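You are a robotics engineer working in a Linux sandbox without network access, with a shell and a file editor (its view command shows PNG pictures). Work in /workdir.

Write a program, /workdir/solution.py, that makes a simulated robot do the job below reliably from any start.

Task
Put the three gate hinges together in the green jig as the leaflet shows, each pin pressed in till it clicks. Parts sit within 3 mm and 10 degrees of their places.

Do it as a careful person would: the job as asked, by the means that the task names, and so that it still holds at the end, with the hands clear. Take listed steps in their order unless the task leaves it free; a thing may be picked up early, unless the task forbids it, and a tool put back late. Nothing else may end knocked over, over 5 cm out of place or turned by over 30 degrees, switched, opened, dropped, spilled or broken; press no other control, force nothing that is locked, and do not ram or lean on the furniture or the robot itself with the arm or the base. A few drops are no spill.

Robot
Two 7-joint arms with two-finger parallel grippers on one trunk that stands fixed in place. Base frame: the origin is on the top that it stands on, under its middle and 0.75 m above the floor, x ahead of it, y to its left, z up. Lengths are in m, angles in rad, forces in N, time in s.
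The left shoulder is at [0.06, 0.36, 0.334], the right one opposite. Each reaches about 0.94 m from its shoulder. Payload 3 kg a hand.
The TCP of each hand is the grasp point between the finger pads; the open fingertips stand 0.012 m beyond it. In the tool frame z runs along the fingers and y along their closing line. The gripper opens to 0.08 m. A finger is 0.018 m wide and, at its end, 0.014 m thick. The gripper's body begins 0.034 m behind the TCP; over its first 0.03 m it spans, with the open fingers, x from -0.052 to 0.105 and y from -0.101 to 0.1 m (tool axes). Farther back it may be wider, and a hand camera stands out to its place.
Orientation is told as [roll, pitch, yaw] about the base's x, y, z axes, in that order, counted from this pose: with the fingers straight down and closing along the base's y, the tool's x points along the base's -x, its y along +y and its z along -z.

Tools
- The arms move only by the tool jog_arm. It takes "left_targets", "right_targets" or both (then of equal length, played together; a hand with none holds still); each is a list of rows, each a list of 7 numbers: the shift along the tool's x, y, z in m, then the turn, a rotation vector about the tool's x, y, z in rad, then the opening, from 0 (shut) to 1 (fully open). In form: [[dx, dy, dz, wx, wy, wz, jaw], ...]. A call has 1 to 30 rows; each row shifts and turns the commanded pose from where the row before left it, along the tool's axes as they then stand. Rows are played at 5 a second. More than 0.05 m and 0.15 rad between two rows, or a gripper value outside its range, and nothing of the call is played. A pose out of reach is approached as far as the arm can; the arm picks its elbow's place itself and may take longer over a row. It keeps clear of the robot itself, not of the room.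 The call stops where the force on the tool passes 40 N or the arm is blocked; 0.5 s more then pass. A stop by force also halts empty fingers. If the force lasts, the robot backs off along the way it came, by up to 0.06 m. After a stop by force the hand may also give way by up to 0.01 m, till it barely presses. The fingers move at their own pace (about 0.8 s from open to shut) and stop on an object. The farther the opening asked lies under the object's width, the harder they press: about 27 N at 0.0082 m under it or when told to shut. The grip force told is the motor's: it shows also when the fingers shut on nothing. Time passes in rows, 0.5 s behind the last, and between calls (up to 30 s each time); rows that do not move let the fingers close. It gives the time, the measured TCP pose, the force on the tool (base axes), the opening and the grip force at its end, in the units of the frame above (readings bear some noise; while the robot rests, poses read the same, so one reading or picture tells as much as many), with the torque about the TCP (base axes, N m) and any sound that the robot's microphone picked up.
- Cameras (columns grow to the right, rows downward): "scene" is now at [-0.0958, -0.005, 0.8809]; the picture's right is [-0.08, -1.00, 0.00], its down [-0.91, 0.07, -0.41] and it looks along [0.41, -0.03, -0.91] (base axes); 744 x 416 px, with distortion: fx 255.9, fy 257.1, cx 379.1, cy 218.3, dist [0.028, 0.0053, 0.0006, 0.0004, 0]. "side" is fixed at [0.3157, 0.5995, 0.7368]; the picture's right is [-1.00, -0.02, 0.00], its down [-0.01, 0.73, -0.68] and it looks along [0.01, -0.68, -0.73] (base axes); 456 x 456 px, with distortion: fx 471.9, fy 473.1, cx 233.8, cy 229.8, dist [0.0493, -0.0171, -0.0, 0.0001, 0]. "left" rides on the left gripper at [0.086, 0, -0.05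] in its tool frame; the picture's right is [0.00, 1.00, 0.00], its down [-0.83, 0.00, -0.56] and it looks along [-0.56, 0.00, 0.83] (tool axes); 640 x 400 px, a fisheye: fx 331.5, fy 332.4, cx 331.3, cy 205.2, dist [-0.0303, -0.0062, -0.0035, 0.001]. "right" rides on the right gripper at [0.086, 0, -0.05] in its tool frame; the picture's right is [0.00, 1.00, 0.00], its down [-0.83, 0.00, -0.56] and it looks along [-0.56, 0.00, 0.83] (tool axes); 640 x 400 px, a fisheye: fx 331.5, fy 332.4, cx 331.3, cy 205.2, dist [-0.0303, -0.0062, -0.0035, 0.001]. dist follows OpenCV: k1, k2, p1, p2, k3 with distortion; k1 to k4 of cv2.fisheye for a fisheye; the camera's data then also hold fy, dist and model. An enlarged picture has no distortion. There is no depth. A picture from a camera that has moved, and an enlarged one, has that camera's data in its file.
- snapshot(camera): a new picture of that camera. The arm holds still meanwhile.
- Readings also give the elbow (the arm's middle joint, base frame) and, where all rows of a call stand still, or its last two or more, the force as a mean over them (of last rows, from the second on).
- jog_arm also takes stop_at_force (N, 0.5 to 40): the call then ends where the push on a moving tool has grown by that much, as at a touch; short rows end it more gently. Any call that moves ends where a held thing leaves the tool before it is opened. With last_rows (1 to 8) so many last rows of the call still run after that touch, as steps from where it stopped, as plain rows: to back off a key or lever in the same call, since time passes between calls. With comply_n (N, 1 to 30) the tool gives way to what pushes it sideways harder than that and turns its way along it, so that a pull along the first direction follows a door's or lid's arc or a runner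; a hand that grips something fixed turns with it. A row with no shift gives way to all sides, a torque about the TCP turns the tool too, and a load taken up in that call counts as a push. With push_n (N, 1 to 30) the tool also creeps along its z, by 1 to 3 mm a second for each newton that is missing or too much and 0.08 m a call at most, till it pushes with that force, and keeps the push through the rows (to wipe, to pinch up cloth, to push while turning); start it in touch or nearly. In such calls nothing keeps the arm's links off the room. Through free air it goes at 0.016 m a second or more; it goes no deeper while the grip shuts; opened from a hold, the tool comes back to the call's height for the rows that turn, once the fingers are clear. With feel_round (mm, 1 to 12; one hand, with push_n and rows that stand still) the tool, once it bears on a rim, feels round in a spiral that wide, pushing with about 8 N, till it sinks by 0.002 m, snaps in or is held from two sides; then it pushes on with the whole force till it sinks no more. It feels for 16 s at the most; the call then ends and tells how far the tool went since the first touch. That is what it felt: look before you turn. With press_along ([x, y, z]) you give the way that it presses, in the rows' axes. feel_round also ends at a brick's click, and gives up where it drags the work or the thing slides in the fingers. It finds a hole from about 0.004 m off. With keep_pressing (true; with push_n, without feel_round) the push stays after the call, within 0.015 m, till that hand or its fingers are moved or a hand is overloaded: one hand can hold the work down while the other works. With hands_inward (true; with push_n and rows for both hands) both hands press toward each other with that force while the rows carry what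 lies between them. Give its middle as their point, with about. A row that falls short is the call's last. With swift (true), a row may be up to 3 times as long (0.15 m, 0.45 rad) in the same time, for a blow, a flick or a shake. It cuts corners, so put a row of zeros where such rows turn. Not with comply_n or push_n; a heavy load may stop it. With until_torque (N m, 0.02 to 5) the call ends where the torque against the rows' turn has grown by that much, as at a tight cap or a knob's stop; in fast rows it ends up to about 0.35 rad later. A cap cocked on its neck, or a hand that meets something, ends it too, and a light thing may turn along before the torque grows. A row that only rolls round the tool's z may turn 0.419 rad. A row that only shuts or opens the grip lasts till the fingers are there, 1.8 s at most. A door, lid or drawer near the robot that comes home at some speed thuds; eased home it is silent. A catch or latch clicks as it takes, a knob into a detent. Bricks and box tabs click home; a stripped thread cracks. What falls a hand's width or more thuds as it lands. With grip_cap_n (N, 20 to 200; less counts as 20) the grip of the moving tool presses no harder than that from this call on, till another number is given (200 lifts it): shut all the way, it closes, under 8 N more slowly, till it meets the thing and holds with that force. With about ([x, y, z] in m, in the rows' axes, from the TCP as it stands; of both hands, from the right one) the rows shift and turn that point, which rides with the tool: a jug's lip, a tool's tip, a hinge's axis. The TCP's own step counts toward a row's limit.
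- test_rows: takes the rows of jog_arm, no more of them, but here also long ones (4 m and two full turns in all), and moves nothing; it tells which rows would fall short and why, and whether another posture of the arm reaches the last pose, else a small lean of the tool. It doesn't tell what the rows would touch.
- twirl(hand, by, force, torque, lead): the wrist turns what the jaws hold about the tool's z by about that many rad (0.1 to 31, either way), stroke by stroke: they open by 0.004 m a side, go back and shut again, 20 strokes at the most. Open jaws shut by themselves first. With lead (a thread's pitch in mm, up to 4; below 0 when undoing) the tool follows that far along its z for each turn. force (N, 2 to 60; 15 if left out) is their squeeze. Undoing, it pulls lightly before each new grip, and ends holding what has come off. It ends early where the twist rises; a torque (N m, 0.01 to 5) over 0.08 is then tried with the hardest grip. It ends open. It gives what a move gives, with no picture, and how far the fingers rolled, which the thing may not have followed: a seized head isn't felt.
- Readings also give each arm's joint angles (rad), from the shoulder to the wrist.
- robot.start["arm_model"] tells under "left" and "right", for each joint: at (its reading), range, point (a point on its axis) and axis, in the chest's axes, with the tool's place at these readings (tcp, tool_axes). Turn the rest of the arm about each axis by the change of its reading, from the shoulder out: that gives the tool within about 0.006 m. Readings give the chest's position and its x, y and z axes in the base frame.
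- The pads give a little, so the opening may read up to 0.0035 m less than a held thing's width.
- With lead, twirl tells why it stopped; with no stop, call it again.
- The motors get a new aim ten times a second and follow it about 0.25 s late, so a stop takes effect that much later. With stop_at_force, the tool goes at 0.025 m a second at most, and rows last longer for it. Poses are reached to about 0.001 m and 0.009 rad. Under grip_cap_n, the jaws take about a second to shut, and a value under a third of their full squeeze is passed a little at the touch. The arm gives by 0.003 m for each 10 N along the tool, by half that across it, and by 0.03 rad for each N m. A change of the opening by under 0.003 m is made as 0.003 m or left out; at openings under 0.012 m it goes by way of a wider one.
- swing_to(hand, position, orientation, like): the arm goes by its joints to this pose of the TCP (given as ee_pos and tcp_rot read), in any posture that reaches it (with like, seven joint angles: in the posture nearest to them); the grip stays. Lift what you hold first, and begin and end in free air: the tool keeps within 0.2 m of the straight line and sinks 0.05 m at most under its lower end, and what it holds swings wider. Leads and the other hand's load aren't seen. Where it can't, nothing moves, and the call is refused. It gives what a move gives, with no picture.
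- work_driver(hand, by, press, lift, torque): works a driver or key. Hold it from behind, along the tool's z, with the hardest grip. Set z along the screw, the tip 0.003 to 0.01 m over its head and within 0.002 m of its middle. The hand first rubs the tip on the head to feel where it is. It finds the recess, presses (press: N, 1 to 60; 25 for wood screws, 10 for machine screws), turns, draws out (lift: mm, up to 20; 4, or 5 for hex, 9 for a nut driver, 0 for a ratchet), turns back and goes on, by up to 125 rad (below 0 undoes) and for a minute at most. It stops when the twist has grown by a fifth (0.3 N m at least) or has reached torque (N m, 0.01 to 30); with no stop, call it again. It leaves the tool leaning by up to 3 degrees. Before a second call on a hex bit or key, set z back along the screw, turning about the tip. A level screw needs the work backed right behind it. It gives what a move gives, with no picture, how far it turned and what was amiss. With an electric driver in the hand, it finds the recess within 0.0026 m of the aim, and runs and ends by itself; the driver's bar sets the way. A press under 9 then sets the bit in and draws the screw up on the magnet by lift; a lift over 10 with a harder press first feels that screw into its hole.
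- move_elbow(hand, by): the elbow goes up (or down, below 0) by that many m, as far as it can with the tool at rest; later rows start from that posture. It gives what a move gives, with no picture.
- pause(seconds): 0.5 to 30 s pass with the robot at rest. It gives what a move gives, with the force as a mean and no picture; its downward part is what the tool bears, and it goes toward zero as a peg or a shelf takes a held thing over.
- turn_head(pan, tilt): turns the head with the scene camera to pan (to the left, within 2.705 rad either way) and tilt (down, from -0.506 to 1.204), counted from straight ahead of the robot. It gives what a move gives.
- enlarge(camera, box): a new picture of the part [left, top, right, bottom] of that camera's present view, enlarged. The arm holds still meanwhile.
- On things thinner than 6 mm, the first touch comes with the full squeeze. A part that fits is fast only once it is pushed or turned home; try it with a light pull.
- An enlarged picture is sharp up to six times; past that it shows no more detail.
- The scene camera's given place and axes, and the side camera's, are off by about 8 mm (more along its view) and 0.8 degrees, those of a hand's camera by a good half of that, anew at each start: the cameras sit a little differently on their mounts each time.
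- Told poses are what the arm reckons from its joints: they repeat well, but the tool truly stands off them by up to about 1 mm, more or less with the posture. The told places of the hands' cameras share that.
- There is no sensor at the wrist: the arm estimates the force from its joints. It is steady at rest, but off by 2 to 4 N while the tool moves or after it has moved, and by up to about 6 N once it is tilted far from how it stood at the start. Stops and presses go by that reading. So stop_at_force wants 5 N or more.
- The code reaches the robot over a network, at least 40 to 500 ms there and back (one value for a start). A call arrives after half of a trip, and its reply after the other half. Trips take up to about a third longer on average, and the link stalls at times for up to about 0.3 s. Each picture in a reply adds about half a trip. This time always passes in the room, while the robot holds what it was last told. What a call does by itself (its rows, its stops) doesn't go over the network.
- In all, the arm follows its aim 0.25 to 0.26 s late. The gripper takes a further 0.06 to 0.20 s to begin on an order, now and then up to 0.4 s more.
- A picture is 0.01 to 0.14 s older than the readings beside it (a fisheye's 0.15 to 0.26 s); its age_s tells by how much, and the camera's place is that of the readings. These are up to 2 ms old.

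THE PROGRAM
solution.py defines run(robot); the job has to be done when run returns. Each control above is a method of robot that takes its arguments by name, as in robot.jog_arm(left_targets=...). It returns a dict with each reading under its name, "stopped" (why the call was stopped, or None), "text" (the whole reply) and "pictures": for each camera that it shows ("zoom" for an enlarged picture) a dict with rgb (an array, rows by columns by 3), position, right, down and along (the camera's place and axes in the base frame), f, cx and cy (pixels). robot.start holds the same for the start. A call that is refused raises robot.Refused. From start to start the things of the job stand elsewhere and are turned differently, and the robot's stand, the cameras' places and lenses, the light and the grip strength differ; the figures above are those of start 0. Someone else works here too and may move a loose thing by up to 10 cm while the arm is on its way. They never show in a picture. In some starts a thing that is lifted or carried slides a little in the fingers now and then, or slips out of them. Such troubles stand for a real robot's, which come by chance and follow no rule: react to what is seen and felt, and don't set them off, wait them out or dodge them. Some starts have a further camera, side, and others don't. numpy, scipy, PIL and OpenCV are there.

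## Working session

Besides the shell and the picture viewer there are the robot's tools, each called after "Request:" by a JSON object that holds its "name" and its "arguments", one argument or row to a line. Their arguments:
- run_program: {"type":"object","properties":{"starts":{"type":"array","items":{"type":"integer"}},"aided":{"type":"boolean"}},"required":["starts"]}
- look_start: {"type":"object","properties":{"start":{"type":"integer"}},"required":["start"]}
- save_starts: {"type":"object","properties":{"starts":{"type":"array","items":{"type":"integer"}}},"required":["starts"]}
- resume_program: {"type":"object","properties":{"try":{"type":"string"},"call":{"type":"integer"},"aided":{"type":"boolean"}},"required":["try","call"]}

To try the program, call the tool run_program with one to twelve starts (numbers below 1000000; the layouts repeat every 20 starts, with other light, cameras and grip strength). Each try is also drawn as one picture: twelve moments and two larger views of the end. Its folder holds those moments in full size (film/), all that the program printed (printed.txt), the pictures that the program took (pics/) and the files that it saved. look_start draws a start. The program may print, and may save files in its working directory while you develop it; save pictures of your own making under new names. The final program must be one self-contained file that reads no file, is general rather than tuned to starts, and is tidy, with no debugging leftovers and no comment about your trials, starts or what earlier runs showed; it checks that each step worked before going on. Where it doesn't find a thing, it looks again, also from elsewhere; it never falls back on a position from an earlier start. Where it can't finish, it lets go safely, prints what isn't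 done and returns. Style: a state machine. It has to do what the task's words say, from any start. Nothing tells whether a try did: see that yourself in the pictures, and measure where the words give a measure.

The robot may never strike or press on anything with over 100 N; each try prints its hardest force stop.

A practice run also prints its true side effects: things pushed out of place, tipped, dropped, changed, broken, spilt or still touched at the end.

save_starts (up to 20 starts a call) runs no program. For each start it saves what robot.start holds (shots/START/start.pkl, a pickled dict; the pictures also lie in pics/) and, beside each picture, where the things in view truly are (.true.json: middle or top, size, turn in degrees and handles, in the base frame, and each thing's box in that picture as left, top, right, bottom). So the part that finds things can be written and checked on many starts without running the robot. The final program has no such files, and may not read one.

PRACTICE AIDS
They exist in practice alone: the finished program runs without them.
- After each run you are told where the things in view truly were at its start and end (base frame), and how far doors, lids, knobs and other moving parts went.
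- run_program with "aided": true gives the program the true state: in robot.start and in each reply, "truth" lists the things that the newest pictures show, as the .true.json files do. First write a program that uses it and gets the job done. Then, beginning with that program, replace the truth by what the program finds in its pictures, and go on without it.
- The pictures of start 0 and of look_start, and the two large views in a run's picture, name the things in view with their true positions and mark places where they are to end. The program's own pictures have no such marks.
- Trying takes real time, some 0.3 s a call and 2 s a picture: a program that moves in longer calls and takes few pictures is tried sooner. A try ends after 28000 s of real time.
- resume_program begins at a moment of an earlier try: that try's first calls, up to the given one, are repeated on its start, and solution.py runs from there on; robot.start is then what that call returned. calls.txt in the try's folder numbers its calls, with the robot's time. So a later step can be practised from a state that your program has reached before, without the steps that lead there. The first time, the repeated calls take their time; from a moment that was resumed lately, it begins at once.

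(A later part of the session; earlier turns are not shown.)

View /workdir/pics/scenes0.png

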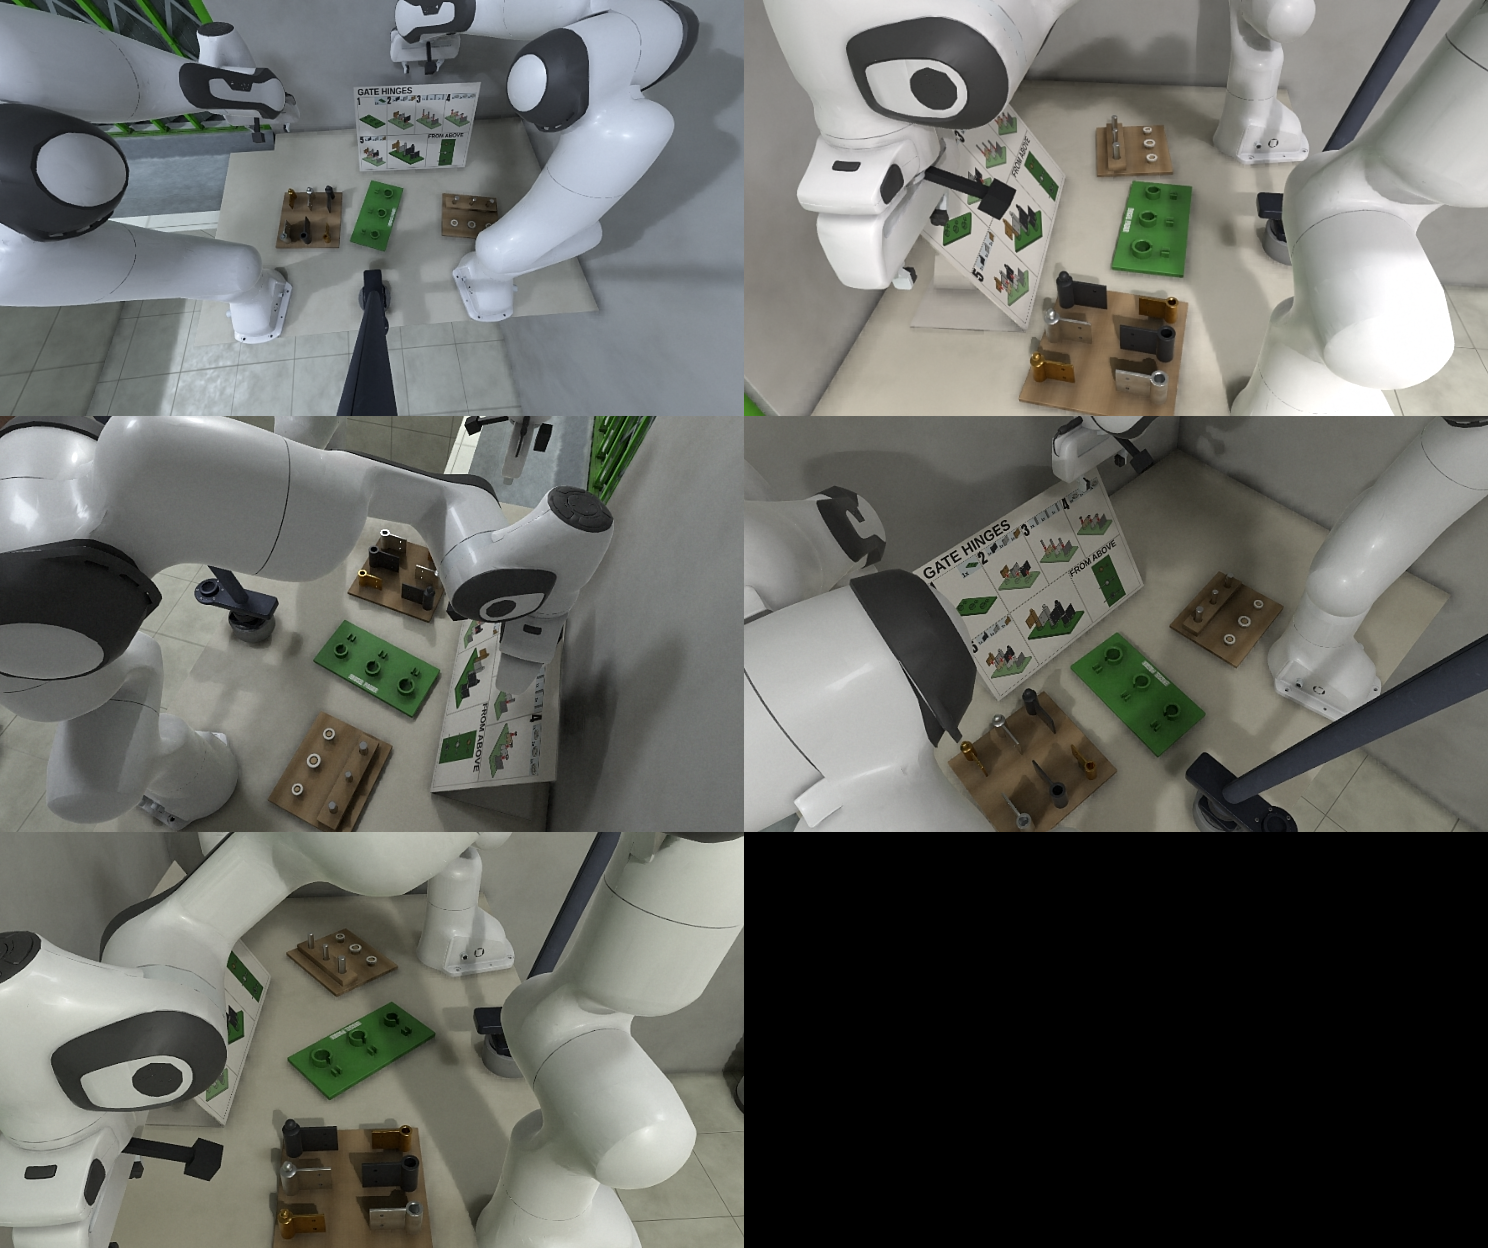

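View /workdir/pics/scenes1.png

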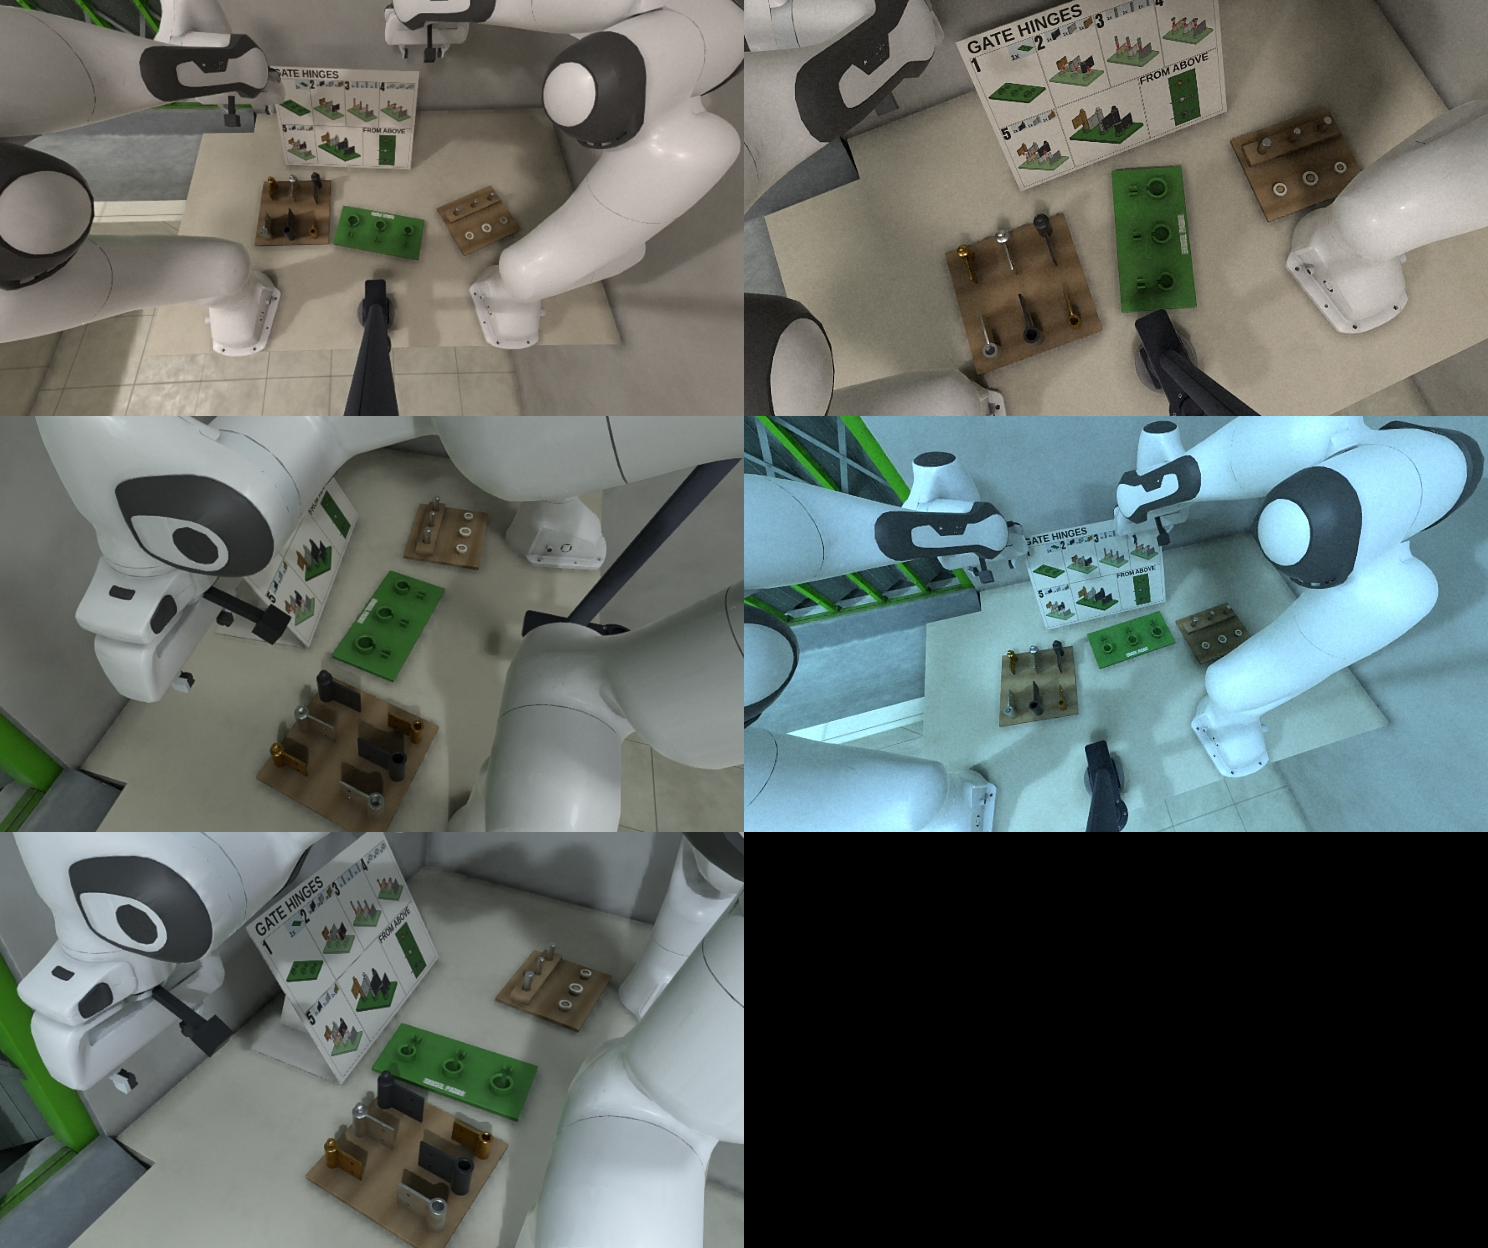

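```bash
cd /workdir; grep -E "^----|jig|board|leaflet|small hinge pin|large lower" insp.txt | cut -c1-200 | sed -e 's/ \[0\.[0-9]*, 0\.[0-9]*\]$//' 
```

```text
---- 0 [0.5045, 0.2791, 0.2486] [0.6641, -0.2062, 0.3015] [0.0, 0.0, 0.0] [-0.001, 0.0, -0.002] [-0.0958 -0.005   0.8809] [-0.079, 1.143] ['scene', 'right', 'left', 'side']
    hinge jig [0.299, -0.034, 0.014] [0.26, 0.13, 0.028] -21.0
    hinge leaf board [0.3, 0.212, 0.006] [0.22, 0.22, 0.011] -95.0
    hinge leaflet [0.58, -0.191, 0.133] [0.42, 0.193, 0.265] -92.0
    large lower leaf [0.243, 0.217, 0.039] [0.027, 0.083, 0.056] -95.0
    small hinge pin [0.301, -0.377, 0.037] [0.012, 0.012, 0.052] -11.0
---- 1 [0.4924, 0.3532, 0.3053] [0.5817, -0.1489, 0.2755] [0.0, 0.0, 0.0] [0.0, 0.0, 0.0] [0.2444 0.7113 0.6704] None ['scene', 'right', 'left', 'side']
    hinge jig [0.255, -0.033, 0.014] [0.26, 0.13, 0.028] 86.0
    hinge leaf board [0.31, 0.26, 0.006] [0.22, 0.22, 0.011] -96.0
    hinge leaflet [0.552, 0.033, 0.133] [0.42, 0.193, 0.265] -88.0
    hinge pin board [0.323, -0.295, 0.014] [0.2, 0.17, 0.027] -81.0
    large lower leaf [0.253, 0.265, 0.039] [0.027, 0.083, 0.056] -96.0
    small hinge pin [0.363, -0.289, 0.037] [0.012, 0.012, 0.052] 9.0
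---- 2 [0.4923, 0.3564, 0.3049] [0.5552, -0.0719, 0.2919] [0.0, 0.0, 0.0] [0.0, -0.004, 0.002] [ 0.4607 -0.4629  0.8834] None ['scene', 'right', 'left', 'side']
    hinge jig [0.316, -0.022, 0.014] [0.26, 0.13, 0.028] -14.0
    hinge leaf board [0.306, 0.249, 0.006] [0.22, 0.22, 0.011] -97.0
    hinge leaflet [0.584, -0.038, 0.133] [0.42, 0.193, 0.265] -87.0
    hinge pin board [0.303, -0.273, 0.014] [0.2, 0.17, 0.027] -99.0
    large lower leaf [0.25, 0.255, 0.039] [0.027, 0.083, 0.056] -97.0
    small hinge pin [0.343, -0.279, 0.037] [0.012, 0.012, 0.052] -9.0
---- 3 [0.6188, 0.271, 0.2584] [0.4984, -0.2302, 0.3247] [0.0, 0.0, 0.0] [0.0, -0.002, 0.0] [-0.0619  0.3123  0.909 ] None ['scene', 'right', 'left', 'side']
    hinge jig [0.268, -0.075, 0.014] [0.26, 0.13, 0.028] -5.0
    hinge leaf board [0.3, 0.171, 0.006] [0.22, 0.22, 0.011] -95.0
    hinge leaflet [0.541, -0.084, 0.133] [0.42, 0.193, 0.265] -92.0
    hinge pin board [0.245, -0.348, 0.014] [0.2, 0.17, 0.027] -85.0
    large lower leaf [0.244, 0.176, 0.039] [0.027, 0.083, 0.056] -95.0
    small hinge pin [0.285, -0.345, 0.037] [0.012, 0.012, 0.052] 5.0
---- 4 [0.526, 0.4357, 0.2568] [0.4675, -0.1285, 0.251] [0.001, -0.002, -0.002] [0.0, 0.0, 0.002] [0.2956 0.764  0.7469] None ['scene', 'right', 'left', 'side']
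    hinge jig [0.27, -0.046, 0.014] [0.26, 0.13, 0.028] 37.0
    hinge leaf board [0.303, 0.266, 0.006] [0.22, 0.22, 0.011] -91.0
    hinge leaflet [0.58, -0.09, 0.133] [0.42, 0.193, 0.265] -97.0
    hinge pin board [0.305, -0.338, 0.014] [0.2, 0.17, 0.027] -56.0
    large lower leaf [0.246, 0.267, 0.039] [0.027, 0.083, 0.056] -91.0
    small hinge pin [0.338, -0.315, 0.037] [0.012, 0.012, 0.052] 34.0
---- 5 [0.4694, 0.3053, 0.2848] [0.6278, -0.1382, 0.3117] [0.0, 0.0, 0.0] [0.005, 0.002, -0.007] [-0.0961 -0.0013  0.8805] [-0.021, 1.15] ['scene', 'right', 'left', 'side']
    hinge jig [0.24, -0.015, 0.014] [0.26, 0.13, 0.028] 78.0
    hinge leaf board [0.315, 0.25, 0.006] [0.22, 0.22, 0.011] -90.0
    hinge leaflet [0.572, 0.079, 0.133] [0.42, 0.193, 0.265] -94.0
    large lower leaf [0.258, 0.25, 0.039] [0.027, 0.083, 0.056] -90.0
    small hinge pin [0.313, -0.307, 0.037] [0.012, 0.012, 0.052] 23.0
---- 6 [0.5185, 0.2155, 0.2787] [0.4879, -0.1991, 0.3425] [0.0, 0.0, -0.005] [0.0, 0.0, 0.0] [-0.0174  0.0828  0.9976] None ['scene', 'right', 'left', 'side']
    hinge jig [0.205, -0.073, 0.014] [0.26, 0.13, 0.028] -20.0
    hinge leaf board [0.21, 0.175, 0.006] [0.22, 0.22, 0.011] -95.0
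    hinge leaflet [0.473, -0.101, 0.133] [0.42, 0.193, 0.265] -91.0
    large lower leaf [0.153, 0.179, 0.039] [0.027, 0.083, 0.056] -95.0
    small hinge pin [0.264, -0.382, 0.037] [0.012, 0.012, 0.052] -4.0
---- 7 [0.4377, 0.349, 0.3275] [0.5166, -0.1355, 0.2865] [0.0, 0.0, 0.0] [-0.001, 0.0, 0.0] [0.1538 0.621  0.7624] None ['scene', 'right', 'left', 'side']
    hinge jig [0.317, -0.014, 0.014] [0.26, 0.13, 0.028] 80.0
    hinge leaf board [0.306, 0.277, 0.006] [0.22, 0.22, 0.011] -102.0
    hinge leaflet [0.566, -0.107, 0.133] [0.42, 0.193, 0.265] -85.0
    hinge pin board [0.263, -0.312, 0.014] [0.2, 0.17, 0.027] -87.0
    large lower leaf [0.25, 0.289, 0.039] [0.027, 0.083, 0.056] -102.0
    small hinge pin [0.303, -0.31, 0.037] [0.012, 0.012, 0.052] 3.0
---- 8 [0.5411, 0.143, 0.2683] [0.5474, -0.2909, 0.2592] [0.0, 0.0, 0.0] [-0.002, -0.001, 0.003] [-0.0909 -0.0198  0.8874] [-0.279, 1.049] ['scene', 'right', 'left', 'side']
    hinge jig [0.374, -0.187, 0.014] [0.26, 0.13, 0.028] -86.0
    hinge leaf board [0.307, 0.124, 0.006] [0.22, 0.22, 0.011] -98.0
    hinge leaflet [0.58, -0.14, 0.133] [0.42, 0.193, 0.265] -91.0
    hinge pin board [0.321, -0.458, 0.014] [0.2, 0.17, 0.027] -84.0
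    large lower leaf [0.25, 0.131, 0.039] [0.027, 0.083, 0.056] -98.0
    small hinge pin [0.36, -0.454, 0.037] [0.012, 0.012, 0.052] 6.0
---- 9 [0.5211, 0.424, 0.2842] [0.6326, -0.1513, 0.348] [0.0, 0.0, 0.002] [0.0, 0.0, 0.0] [0.0947 0.6928 0.7285] None ['scene', 'right', 'left', 'side']
    hinge jig [0.323, 0.024, 0.014] [0.26, 0.13, 0.028] -175.0
    hinge leaf board [0.302, 0.233, 0.006] [0.22, 0.22, 0.011] -94.0
    hinge leaflet [0.579, -0.051, 0.133] [0.42, 0.193, 0.265] -87.0
    large lower leaf [0.245, 0.238, 0.039] [0.027, 0.083, 0.056] -94.0
    small hinge pin [0.284, -0.288, 0.037] [0.012, 0.012, 0.052] -3.0
---- 10 [0.5475, 0.2008, 0.3398] [0.6191, -0.2154, 0.2569] [0.001, 0.0, 0.0] [0.0, 0.0, 0.0] [-9.570e-02  5.000e-04  8.807e-01] [0.007, 1.145] ['scene', 'right', 'left', 'side']
    hinge jig [0.261, -0.144, 0.014] [0.26, 0.13, 0.028] -173.0
    hinge leaf board [0.301, 0.186, 0.006] [0.22, 0.22, 0.011] -91.0
    hinge leaflet [0.545, -0.136, 0.133] [0.42, 0.193, 0.265] -91.0
    hinge pin board [0.316, -0.377, 0.014] [0.2, 0.17, 0.027] -106.0
    large lower leaf [0.244, 0.187, 0.039] [0.027, 0.083, 0.056] -91.0
    small hinge pin [0.355, -0.388, 0.037] [0.012, 0.012, 0.052] -16.0
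---- 11 [0.5843, 0.3656, 0.325] [0.5092, -0.1338, 0.3422] [0.0, 0.0, 0.0] [0.0, 0.0, 0.0] [0.2793 0.7647 0.7052] None ['scene', 'right', 'left', 'side']
    hinge jig [0.256, -0.017, 0.014] [0.26, 0.13, 0.028] -54.0
    hinge leaf board [0.307, 0.268, 0.006] [0.22, 0.22, 0.011] -95.0
    hinge leaflet [0.57, -0.075, 0.133] [0.42, 0.193, 0.265] -84.0
    hinge pin board [0.316, -0.328, 0.014] [0.2, 0.17, 0.027] -104.0
    large lower leaf [0.25, 0.274, 0.039] [0.027, 0.083, 0.056] -95.0
    small hinge pin [0.355, -0.338, 0.037] [0.012, 0.012, 0.052] -14.0
---- 12 [0.5622, 0.368, 0.2713] [0.5091, -0.1196, 0.3134] [0.0, 0.0, 0.001] [0.0, 0.0, 0.0] [0.1743 0.8685 0.3519] None ['scene', 'right', 'left', 'side']
    hinge jig [0.297, -0.023, 0.014] [0.26, 0.13, 0.028] 34.0
    hinge leaf board [0.305, 0.251, 0.006] [0.22, 0.22, 0.011] -85.0
    hinge leaflet [0.579, -0.055, 0.133] [0.42, 0.193, 0.265] -96.0
    hinge pin board [0.343, -0.315, 0.014] [0.2, 0.17, 0.027] -84.0
    large lower leaf [0.248, 0.246, 0.039] [0.027, 0.083, 0.056] -85.0
    small hinge pin [0.383, -0.311, 0.037] [0.012, 0.012, 0.052] 6.0
---- 13 [0.5663, 0.2287, 0.2661] [0.4679, -0.2469, 0.3308] [0.0, 0.0, 0.0] [0.0, 0.0, 0.0] [ 0.1619 -0.6224  0.8805] None ['scene', 'right', 'left', 'side']
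    hinge jig [0.271, -0.142, 0.014] [0.26, 0.13, 0.028] -21.0
    hinge leaf board [0.307, 0.137, 0.006] [0.22, 0.22, 0.011] -83.0
    hinge leaflet [0.563, -0.146, 0.133] [0.42, 0.193, 0.265] -90.0
    hinge pin board [0.286, -0.367, 0.014] [0.2, 0.17, 0.027] -92.0
    large lower leaf [0.251, 0.13, 0.039] [0.027, 0.083, 0.056] -83.0
    small hinge pin [0.326, -0.369, 0.037] [0.012, 0.012, 0.052] -2.0
---- 14 [0.5055, 0.4431, 0.2763] [0.6011, -0.0609, 0.2958] [0.0, -0.002, -0.002] [0.0, 0.0, 0.0] [-0.0918 -0.0082  0.8845] [-0.12, 1.089] ['scene', 'right', 'left', 'side']
    hinge jig [0.288, -0.007, 0.014] [0.26, 0.13, 0.028] 140.0
    hinge leaf board [0.315, 0.25, 0.006] [0.22, 0.22, 0.011] -90.0
    hinge leaflet [0.569, -0.09, 0.133] [0.42, 0.193, 0.265] -82.0
    large lower leaf [0.258, 0.25, 0.039] [0.027, 0.083, 0.056] -90.0
    small hinge pin [0.295, -0.315, 0.037] [0.012, 0.012, 0.052] -25.0
---- 15 [0.4501, 0.2682, 0.3389] [0.5627, -0.1096, 0.2772] [0.0, 0.0, -0.002] [0.0, 0.0, 0.0] [0.2136 0.6909 0.6005] None ['scene', 'right', 'left', 'side']
    hinge jig [0.226, -0.048, 0.014] [0.26, 0.13, 0.028] 28.0
    hinge leaf board [0.265, 0.25, 0.006] [0.22, 0.22, 0.011] -90.0
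    hinge leaflet [0.524, -0.055, 0.133] [0.42, 0.193, 0.265] -86.0
    hinge pin board [0.265, -0.309, 0.014] [0.2, 0.17, 0.027] -112.0
    large lower leaf [0.208, 0.25, 0.039] [0.027, 0.083, 0.056] -90.0
    small hinge pin [0.302, -0.324, 0.037] [0.012, 0.012, 0.052] -22.0
---- 16 [0.4738, 0.2853, 0.3398] [0.5433, -0.1363, 0.303] [0.0, 0.0, 0.0] [0.0, 0.0, 0.0] [0.0075 0.5809 0.6991] None ['scene', 'right', 'left', 'side']
    hinge jig [0.268, -0.056, 0.014] [0.26, 0.13, 0.028] 161.0
    hinge leaf board [0.297, 0.199, 0.006] [0.22, 0.22, 0.011] -87.0
    hinge leaflet [0.548, 0.016, 0.133] [0.42, 0.193, 0.265] -93.0
    hinge pin board [0.317, -0.354, 0.014] [0.2, 0.17, 0.027] -74.0
    large lower leaf [0.24, 0.197, 0.039] [0.027, 0.083, 0.056] -87.0
    small hinge pin [0.355, -0.343, 0.037] [0.012, 0.012, 0.052] 16.0
---- 17 [0.5372, 0.394, 0.2851] [0.6295, -0.1748, 0.2605] [0.0, 0.0, 0.0] [0.0, 0.0, 0.0] [-0.0874  0.0074  0.8885] [0.101, 1.033] ['scene', 'right', 'left', 'side']
    hinge jig [0.295, -0.025, 0.014] [0.26, 0.13, 0.028] -90.0
    hinge leaf board [0.309, 0.253, 0.006] [0.22, 0.22, 0.011] -95.0
    hinge leaflet [0.531, -0.102, 0.133] [0.42, 0.193, 0.265] -86.0
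    large lower leaf [0.252, 0.258, 0.039] [0.027, 0.083, 0.056] -95.0
    small hinge pin [0.293, -0.312, 0.037] [0.012, 0.012, 0.052] -2.0
---- 18 [0.5603, 0.3664, 0.3095] [0.5385, -0.0939, 0.2771] [0.0, 0.0, 0.0] [0.0, 0.0, 0.0] [0.3349 0.7523 0.6959] None ['scene', 'right', 'left', 'side']
    hinge jig [0.273, 0.017, 0.014] [0.26, 0.13, 0.028] 160.0
    hinge leaf board [0.304, 0.26, 0.006] [0.22, 0.22, 0.011] -91.0
    hinge leaflet [0.581, 0.044, 0.133] [0.42, 0.193, 0.265] -87.0
    hinge pin board [0.257, -0.328, 0.014] [0.2, 0.17, 0.027] -64.0
    large lower leaf [0.247, 0.261, 0.039] [0.027, 0.083, 0.056] -91.0
    small hinge pin [0.293, -0.311, 0.037] [0.012, 0.012, 0.052] 26.0
---- 19 [0.5581, 0.3081, 0.305] [0.5022, -0.2062, 0.2567] [0.0, 0.0, 0.0] [0.0, -0.002, -0.002] [-0.0977  0.0012  0.8793] [0.019, 1.169] ['scene', 'right', 'left', 'side']
    hinge jig [0.245, -0.075, 0.014] [0.26, 0.13, 0.028] -90.0
    hinge leaf board [0.248, 0.185, 0.006] [0.22, 0.22, 0.011] -88.0
    hinge leaflet [0.522, -0.111, 0.133] [0.42, 0.193, 0.265] -85.0
    hinge pin board [0.235, -0.346, 0.014] [0.2, 0.17, 0.027] -100.0
    large lower leaf [0.191, 0.183, 0.039] [0.027, 0.083, 0.056] -88.0
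    small hinge pin [0.274, -0.353, 0.037] [0.012, 0.012, 0.052] -10.0
```

View /workdir/pics/scenes2.png

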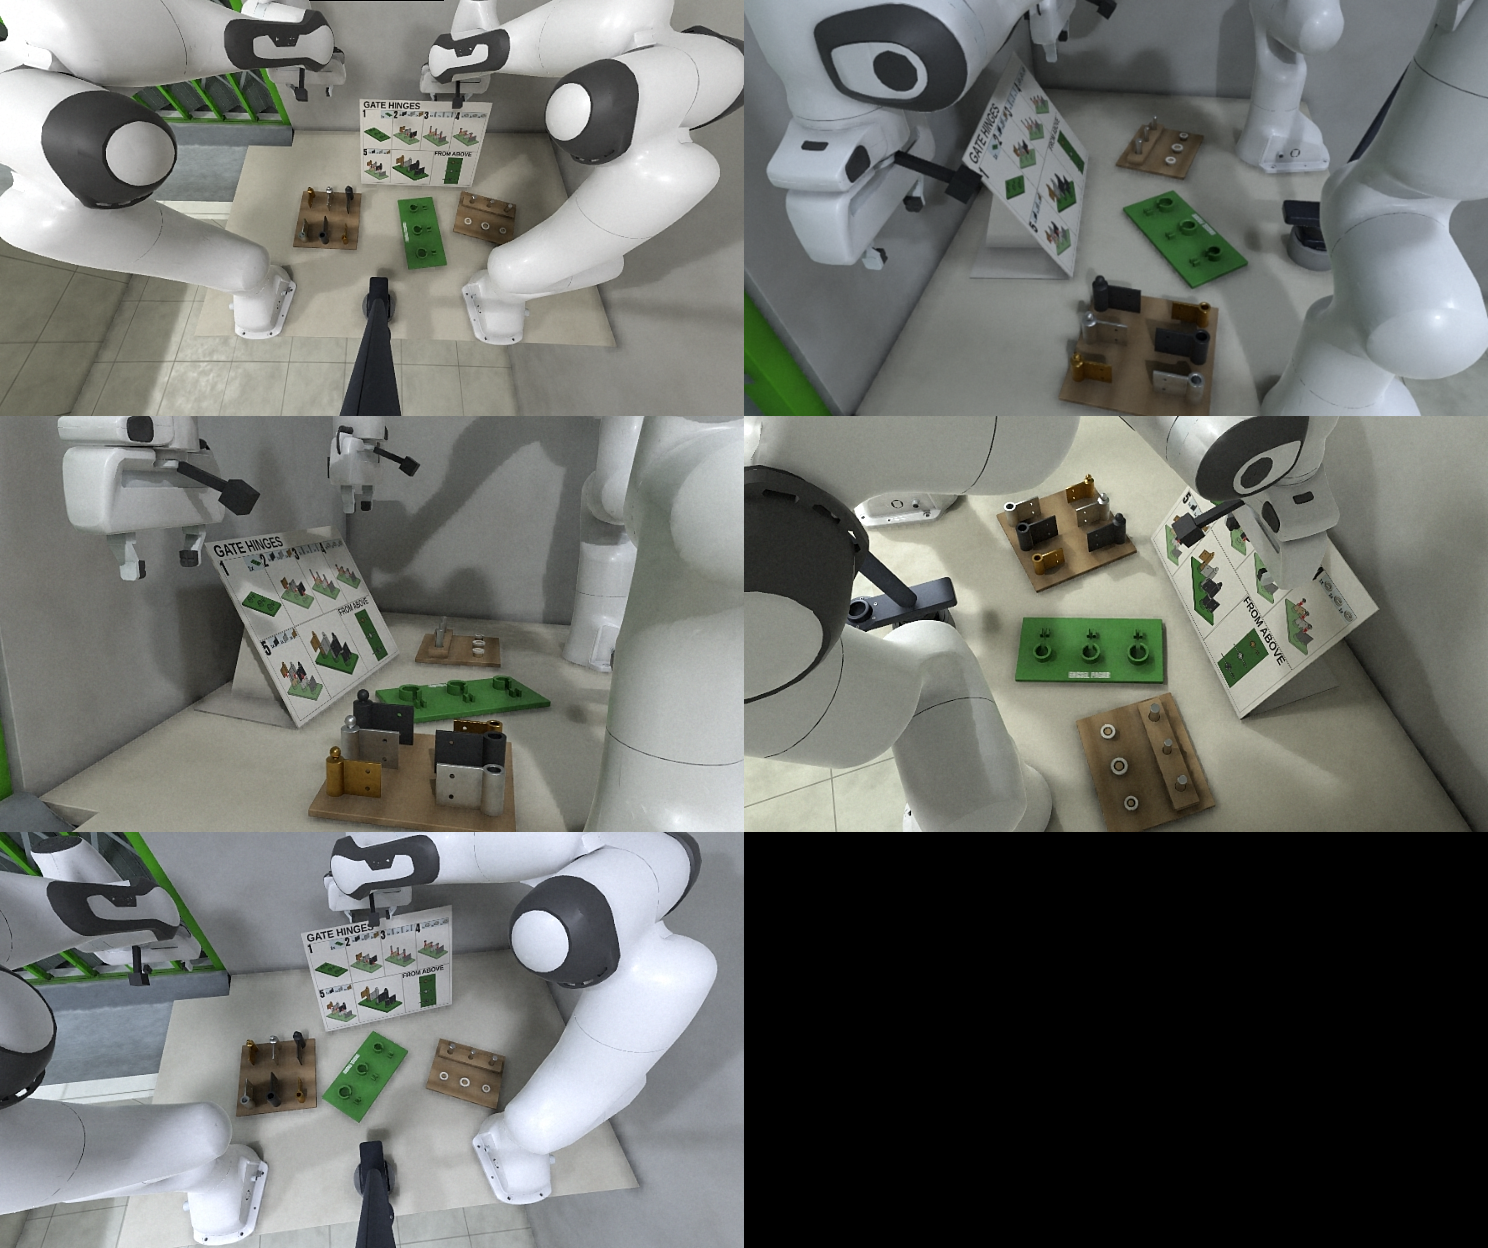

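View /workdir/pics/scenes3.png

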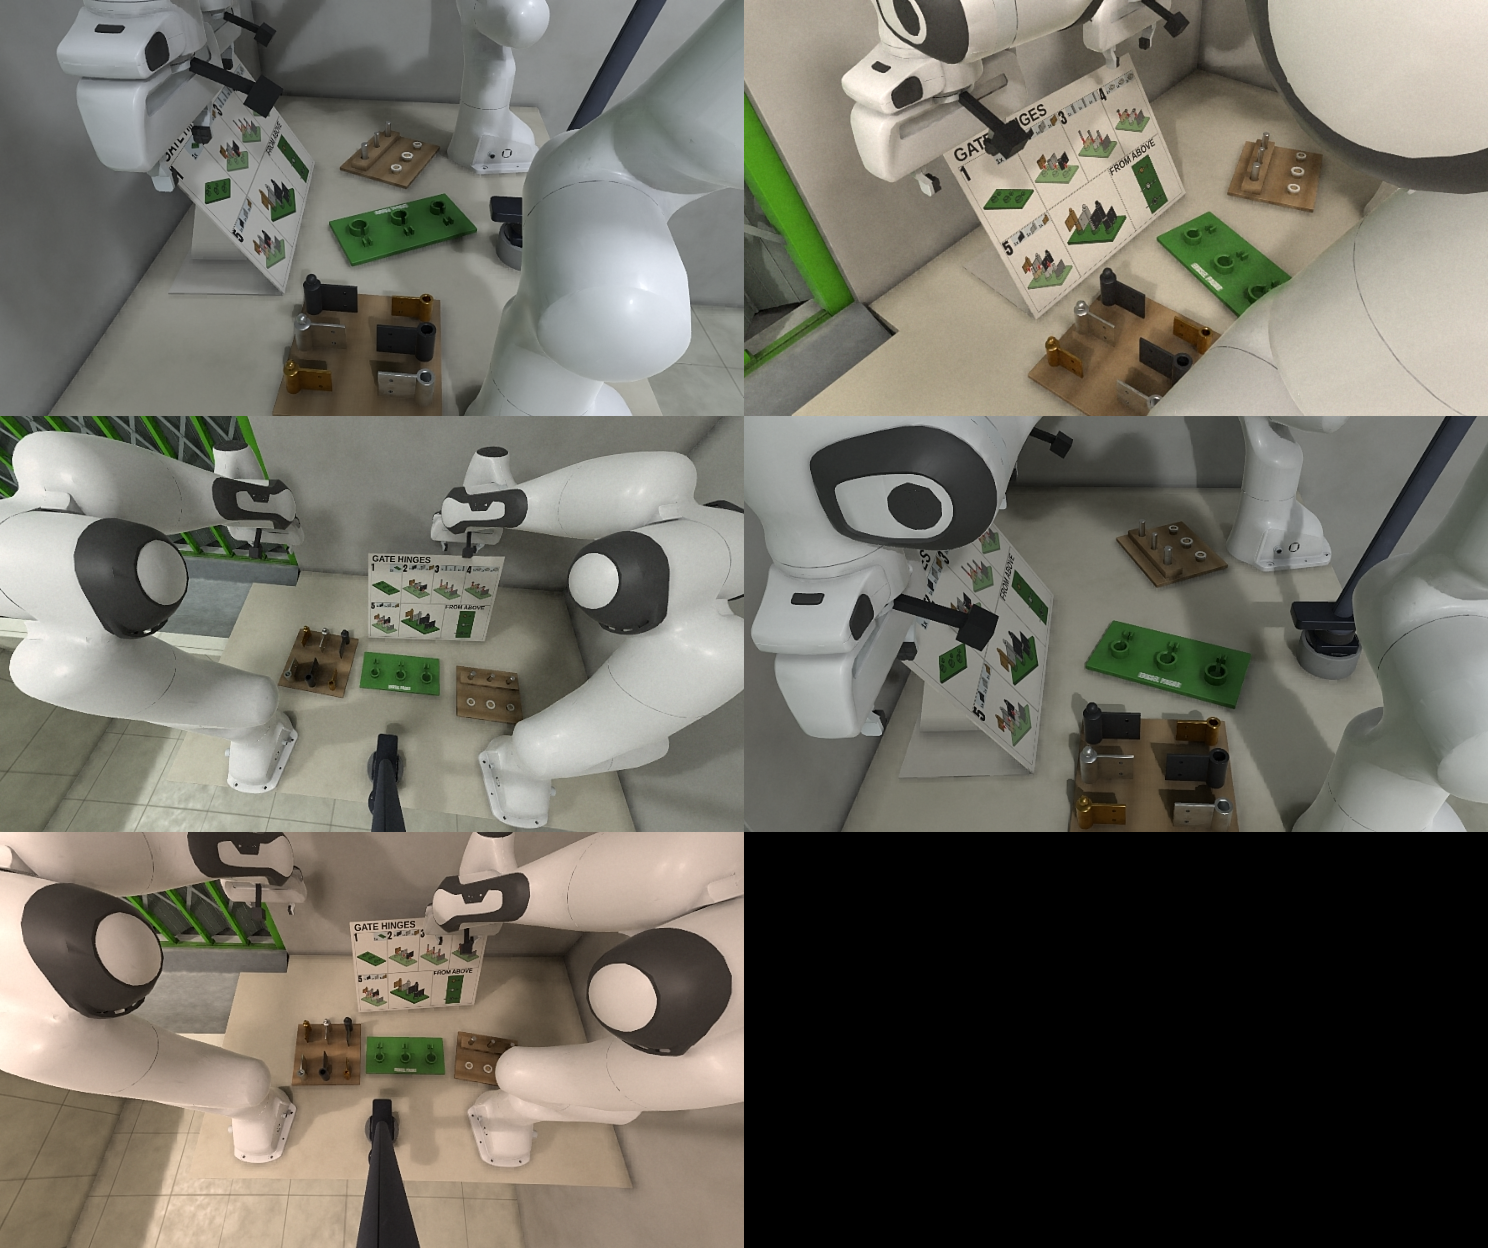

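```bash
cd /workdir; cat > solution.py <<'E'
import numpy as np
from PIL import Image
def run(robot):
    print([m for m in dir(robot) if not m.startswith('_')])
    import json
    print(json.dumps(robot.start.get('truth'), default=str))
    for i,box in enumerate([[350,78,490,175],[355,95,420,135],[415,95,480,135],[355,130,420,172],[415,130,480,172],[345,175,410,255],[272,180,347,252],[435,185,505,245]]):
        r=robot.enlarge(camera='scene',box=box)
        p=r['pictures']['zoom']
        print({a:(b if a!='rgb' else b.shape) for a,b in p.items()})
    print(r['text'])
E
```

```text
(no output)
```

Request:
{"name": "run_program", "arguments": {
  "starts": [0],
  "aided": true
}}

```text
start 0: the program ran to its end; ended at 4 s after 8 calls; force stops 0; side effects: none; picture: runs/002_start0/film.png
truly, at the start (base frame, m): hinge jig middle [0.299, -0.034, 0.014], turned -21.0 degrees; small lower leaf middle [0.23, 0.148, 0.032], turned -95.0 degrees; small nylon washer middle [0.211, -0.421, 0.023], turned -101.0 degrees; small upper leaf middle [0.374, 0.277, 0.039], turned -95.0 degrees; medium lower leaf middle [0.245, 0.287, 0.036], turned -95.0 degrees; medium nylon washer middle [0.234, -0.303, 0.023], turned -101.0 degrees; medium upper leaf middle [0.365, 0.207, 0.043], turned -95.0 degrees; large lower leaf middle [0.243, 0.217, 0.039], turned -95.0 degrees; large nylon washer middle [0.223, -0.362, 0.023], turned -101.0 degrees; large upper leaf middle [0.356, 0.138, 0.048], turned -95.0 degrees; small hinge pin middle [0.301, -0.377, 0.037], turned -11.0 degrees; medium hinge pin middle [0.29, -0.436, 0.037], turned -11.0 degrees; large hinge pin middle [0.313, -0.318, 0.037], turned -11.0 degrees; hinge leaflet middle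 [0.58, -0.191, 0.133], turned -92.0 degrees; hinge leaf board middle [0.3, 0.212, 0.006], turned -95.0 degrees
truly, at the end (base frame, m): hinge jig middle [0.299, -0.034, 0.014], turned -21.0 degrees; small lower leaf middle [0.23, 0.148, 0.032], turned -95.0 degrees; small nylon washer middle [0.211, -0.421, 0.023], turned -101.0 degrees; small upper leaf middle [0.374, 0.277, 0.039], turned -95.0 degrees; medium lower leaf middle [0.245, 0.287, 0.036], turned -95.0 degrees; medium nylon washer middle [0.234, -0.303, 0.023], turned -101.0 degrees; medium upper leaf middle [0.365, 0.207, 0.043], turned -95.0 degrees; large lower leaf middle [0.243, 0.217, 0.039], turned -95.0 degrees; large nylon washer middle [0.223, -0.362, 0.023], turned -101.0 degrees; large upper leaf middle [0.356, 0.138, 0.048], turned -95.0 degrees; small hinge pin middle [0.301, -0.377, 0.037], turned -11.0 degrees; medium hinge pin middle [0.29, -0.436, 0.037], turned -11.0 degrees; large hinge pin middle [0.313, -0.318, 0.037], turned -11.0 degrees; hinge leaflet middle [0.58, -0.191, 0.133], turned -92.0 degrees; hinge leaf board middle [0.3, 0.212, 0.006], turned -95.0 degrees
e": [0.016, 0.016, 0.052], "yaw": -11.0, "tilt": 0, "foot_top_z": [0.011, 0.063]}, {"name": "hinge leaflet", "centre": [0.58, -0.191, 0.133], "size": [0.42, 0.193, 0.265], "yaw": -92.0, "tilt": 0, "foot_top_z": [0.0, 0.265]}, {"name": "hinge leaf board", "centre": [0.3, 0.212, 0.006], "size": [0.22, 0.22, 0.011], "yaw": -95.0, "tilt": 0, "foot_top_z": [0.0, 0.011]}]
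{'position': array([-0.0958, -0.005 ,  0.8809]), 'right': array([-0.0784, -0.9969,  0.    ]), 'down': array([-0.9073,  0.0714, -0.4145]), 'along': array([ 0.4132, -0.0325, -0.9101]), 'f': 1115.1, 'cx': 195.2, 'cy': 603.4, 'age_s': 0.126, 'rgb': (417, 744, 3)}
{'position': array([-0.0958, -0.005 ,  0.8809]), 'right': array([-0.0784, -0.9969,  0.    ]), 'down': array([-0.9073,  0.0714, -0.4145]), 'along': array([ 0.4132, -0.0325, -0.9101]), 'f': 2707.7, 'cx': 284.0, 'cy': 1291.3, 'age_s': 0.133, 'rgb': (417, 744, 3)}
{'position': array([-0.0958, -0.005 ,  0.8809]), 'right': array([-0.0784, -0.9969,  0.    ]), 'down': array([-0.9073,  0.0714, -0.4145]), 'along': array([ 0.4132, -0.0325, -0.9101]), 'f': 2691.0, 'cx': -341.7, 'cy': 1282.5, 'age_s': 0.107, 'rgb': (417, 744, 3)}
{'position': array([-0.0958, -0.005 ,  0.8809]), 'right': array([-0.0784, -0.9969,  0.    ]), 'down': array([-0.9073,  0.0714, -0.4145]), 'along': array([ 0.4132, -0.0325, -0.9101]), 'f': 2563.8, 'cx': 288.2, 'cy': 878.0, 'age_s': 0.107, 'rgb': (417, 744, 3)}
{'position': array([-0.0958, -0.005 ,  0.8809]), 'right': array([-0.0784, -0.9969,  0.    ]), 'down': array([-0.9073,  0.0714, -0.4145]), 'along': array([ 0.4132, -0.0325, -0.9101]), 'f': 2558.8, 'cx': -308.8, 'cy': 875.5, 'age_s': 0.128, 'rgb': (417, 744, 3)}
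{'position': array([-0.0958, -0.005 ,  0.8809]), 'right': array([-0.0784, -0.9969,  0.    ]), 'down': array([-0.9073,  0.0714, -0.4145]), 'along': array([ 0.4132, -0.0325, -0.9101]), 'f': 1339.9, 'cx': 380.2, 'cy': 225.5, 'age_s': 0.131, 'rgb': (417, 744, 3)}
{'position': array([-0.0958, -0.005 ,  0.8809]), 'right': array([-0.0784, -0.9969,  0.    ]), 'down': array([-0.9073,  0.0714, -0.4145]), 'along': array([ 0.4132, -0.0325, -0.9101]), 'f': 1490.2, 'cx': 775.9, 'cy': 221.7, 'age_s': 0.125, 'rgb': (417, 744, 3)}
{'position': array([-0.0958, -0.005 ,  0.8809]), 'right': array([-0.0784, -0.9969,  0.    ]), 'down': array([-0.9073,  0.0714, -0.4145]), 'along': array([ 0.4132, -0.0325, -0.9101]), 'f': 1789.0, 'cx': -259.8, 'cy': 231.3, 'age_s': 0.115, 'rgb': (417, 744, 3)}
6.99 times; it has an f, cx and cy of its own
```

```bash
cd /workdir; ls -R runs/002_start0 | head -60; cat runs/002_start0/printed.txt | head -c 1500; cat runs/002_start0/calls.txt; python3 -c "
from PIL import Image
import glob
fs=sorted(glob.glob('runs/002_start0/pics/*zoom*.png'))
print(fs)
W=Image.new('RGB',(744*2,417*4))
for j,f in enumerate(fs):
    W.paste(Image.open(f),((j%2)*744,(j//2)*417))
W.save('pics/z.png')
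"
```

```text
runs/002_start0:
calls.txt
film
film.png
pics
printed.txt
solution.py

runs/002_start0/film:
00_0s.png
01_0s.png
02_0s.png
03_0s.png
04_0s.png
05_0s.png
06_4s.png
07_4s.png
08_4s.png
09_4s.png
10_4s.png
11_4s.png

runs/002_start0/pics:
000_left.json
000_left.png
000_right.json
000_right.png
000_scene.json
000_scene.png
000_side.json
000_side.png
001_zoom.json
001_zoom.png
002_zoom.json
002_zoom.png
003_zoom.json
003_zoom.png
004_zoom.json
004_zoom.png
005_zoom.json
005_zoom.png
006_zoom.json
006_zoom.png
007_zoom.json
007_zoom.png
008_zoom.json
008_zoom.png
['Refused', 'start']
[{"name": "hinge jig", "centre": [0.299, -0.034, 0.014], "size": [0.26, 0.13, 0.028], "yaw": -21.0, "tilt": 0, "foot_top_z": [0.0, 0.028]}, {"name": "small lower leaf", "centre": [0.23, 0.148, 0.032], "size": [0.021, 0.063, 0.042], "yaw": -95.0, "tilt": 0, "foot_top_z": [0.011, 0.053]}, {"name": "small nylon washer", "centre": [0.211, -0.421, 0.023], "size": [0.02, 0.021, 0.005], "yaw": -101.0, "tilt": 0, "foot_top_z": [0.02, 0.025]}, {"name": "small upper leaf", "centre": [0.374, 0.277, 0.039], "size": [0.021, 0.063, 0.056], "yaw": -95.0, "tilt": 0, "foot_top_z": [0.011, 0.067]}, {"name": "medium lower leaf", "centre": [0.245, 0.287, 0.036], "size": [0.024, 0.073, 0.049], "yaw": -95.0, "tilt": 0, "foot_top_z": [0.011, 0.06]}, {"name": "medium nylon washer", "centre": [0.234, -0.303, 0.023], "size": [0.023, 0.024, 0.005], "yaw": -101.0, "tilt": 0, "foot_top_z": [0.02, 0.025]}, {"name": "medium upper leaf", "centre": [0.365, 0.207, 0.043], "size": [0.024, 0.073, 0.065], "yaw": -95.0, "tilt": 0, "foot_top_z": [0.011, 0.076]}, {"name": "large lower leaf", "centre": [0.243, 0.217, 0.039], "size": [0.027, 0.083, 0.056], "yaw": -95.0, "tilt": 0, "foot_top_z": [0.011, 0.067]}, {"name": "large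 nylon washer", "centre": [0.223, -0.362, 0.023], "size": [0.026, 0.027, 0.005], "yaw": -101.0, "tilt": 0, "foot_top_z": [0.02, 0.025]}, {"name": "large upper leaf", "centre": [0.356, 0.138, 0.048], "size": [0.027, 0.083, 0.073], "yaw": -95.0, "tilt": 0, "foot_top_z": [0.0111 0.2 s enlarge
2 0.7 s enlarge
3 1.3 s enlarge
4 1.8 s enlarge
5 2.3 s enlarge
6 2.9 s enlarge
7 3.4 s enlarge
8 4.0 s enlarge
['runs/002_start0/pics/001_zoom.png', 'runs/002_start0/pics/002_zoom.png', 'runs/002_start0/pics/003_zoom.png', 'runs/002_start0/pics/004_zoom.png', 'runs/002_start0/pics/005_zoom.png', 'runs/002_start0/pics/006_zoom.png', 'runs/002_start0/pics/007_zoom.png', 'runs/002_start0/pics/008_zoom.png']
```

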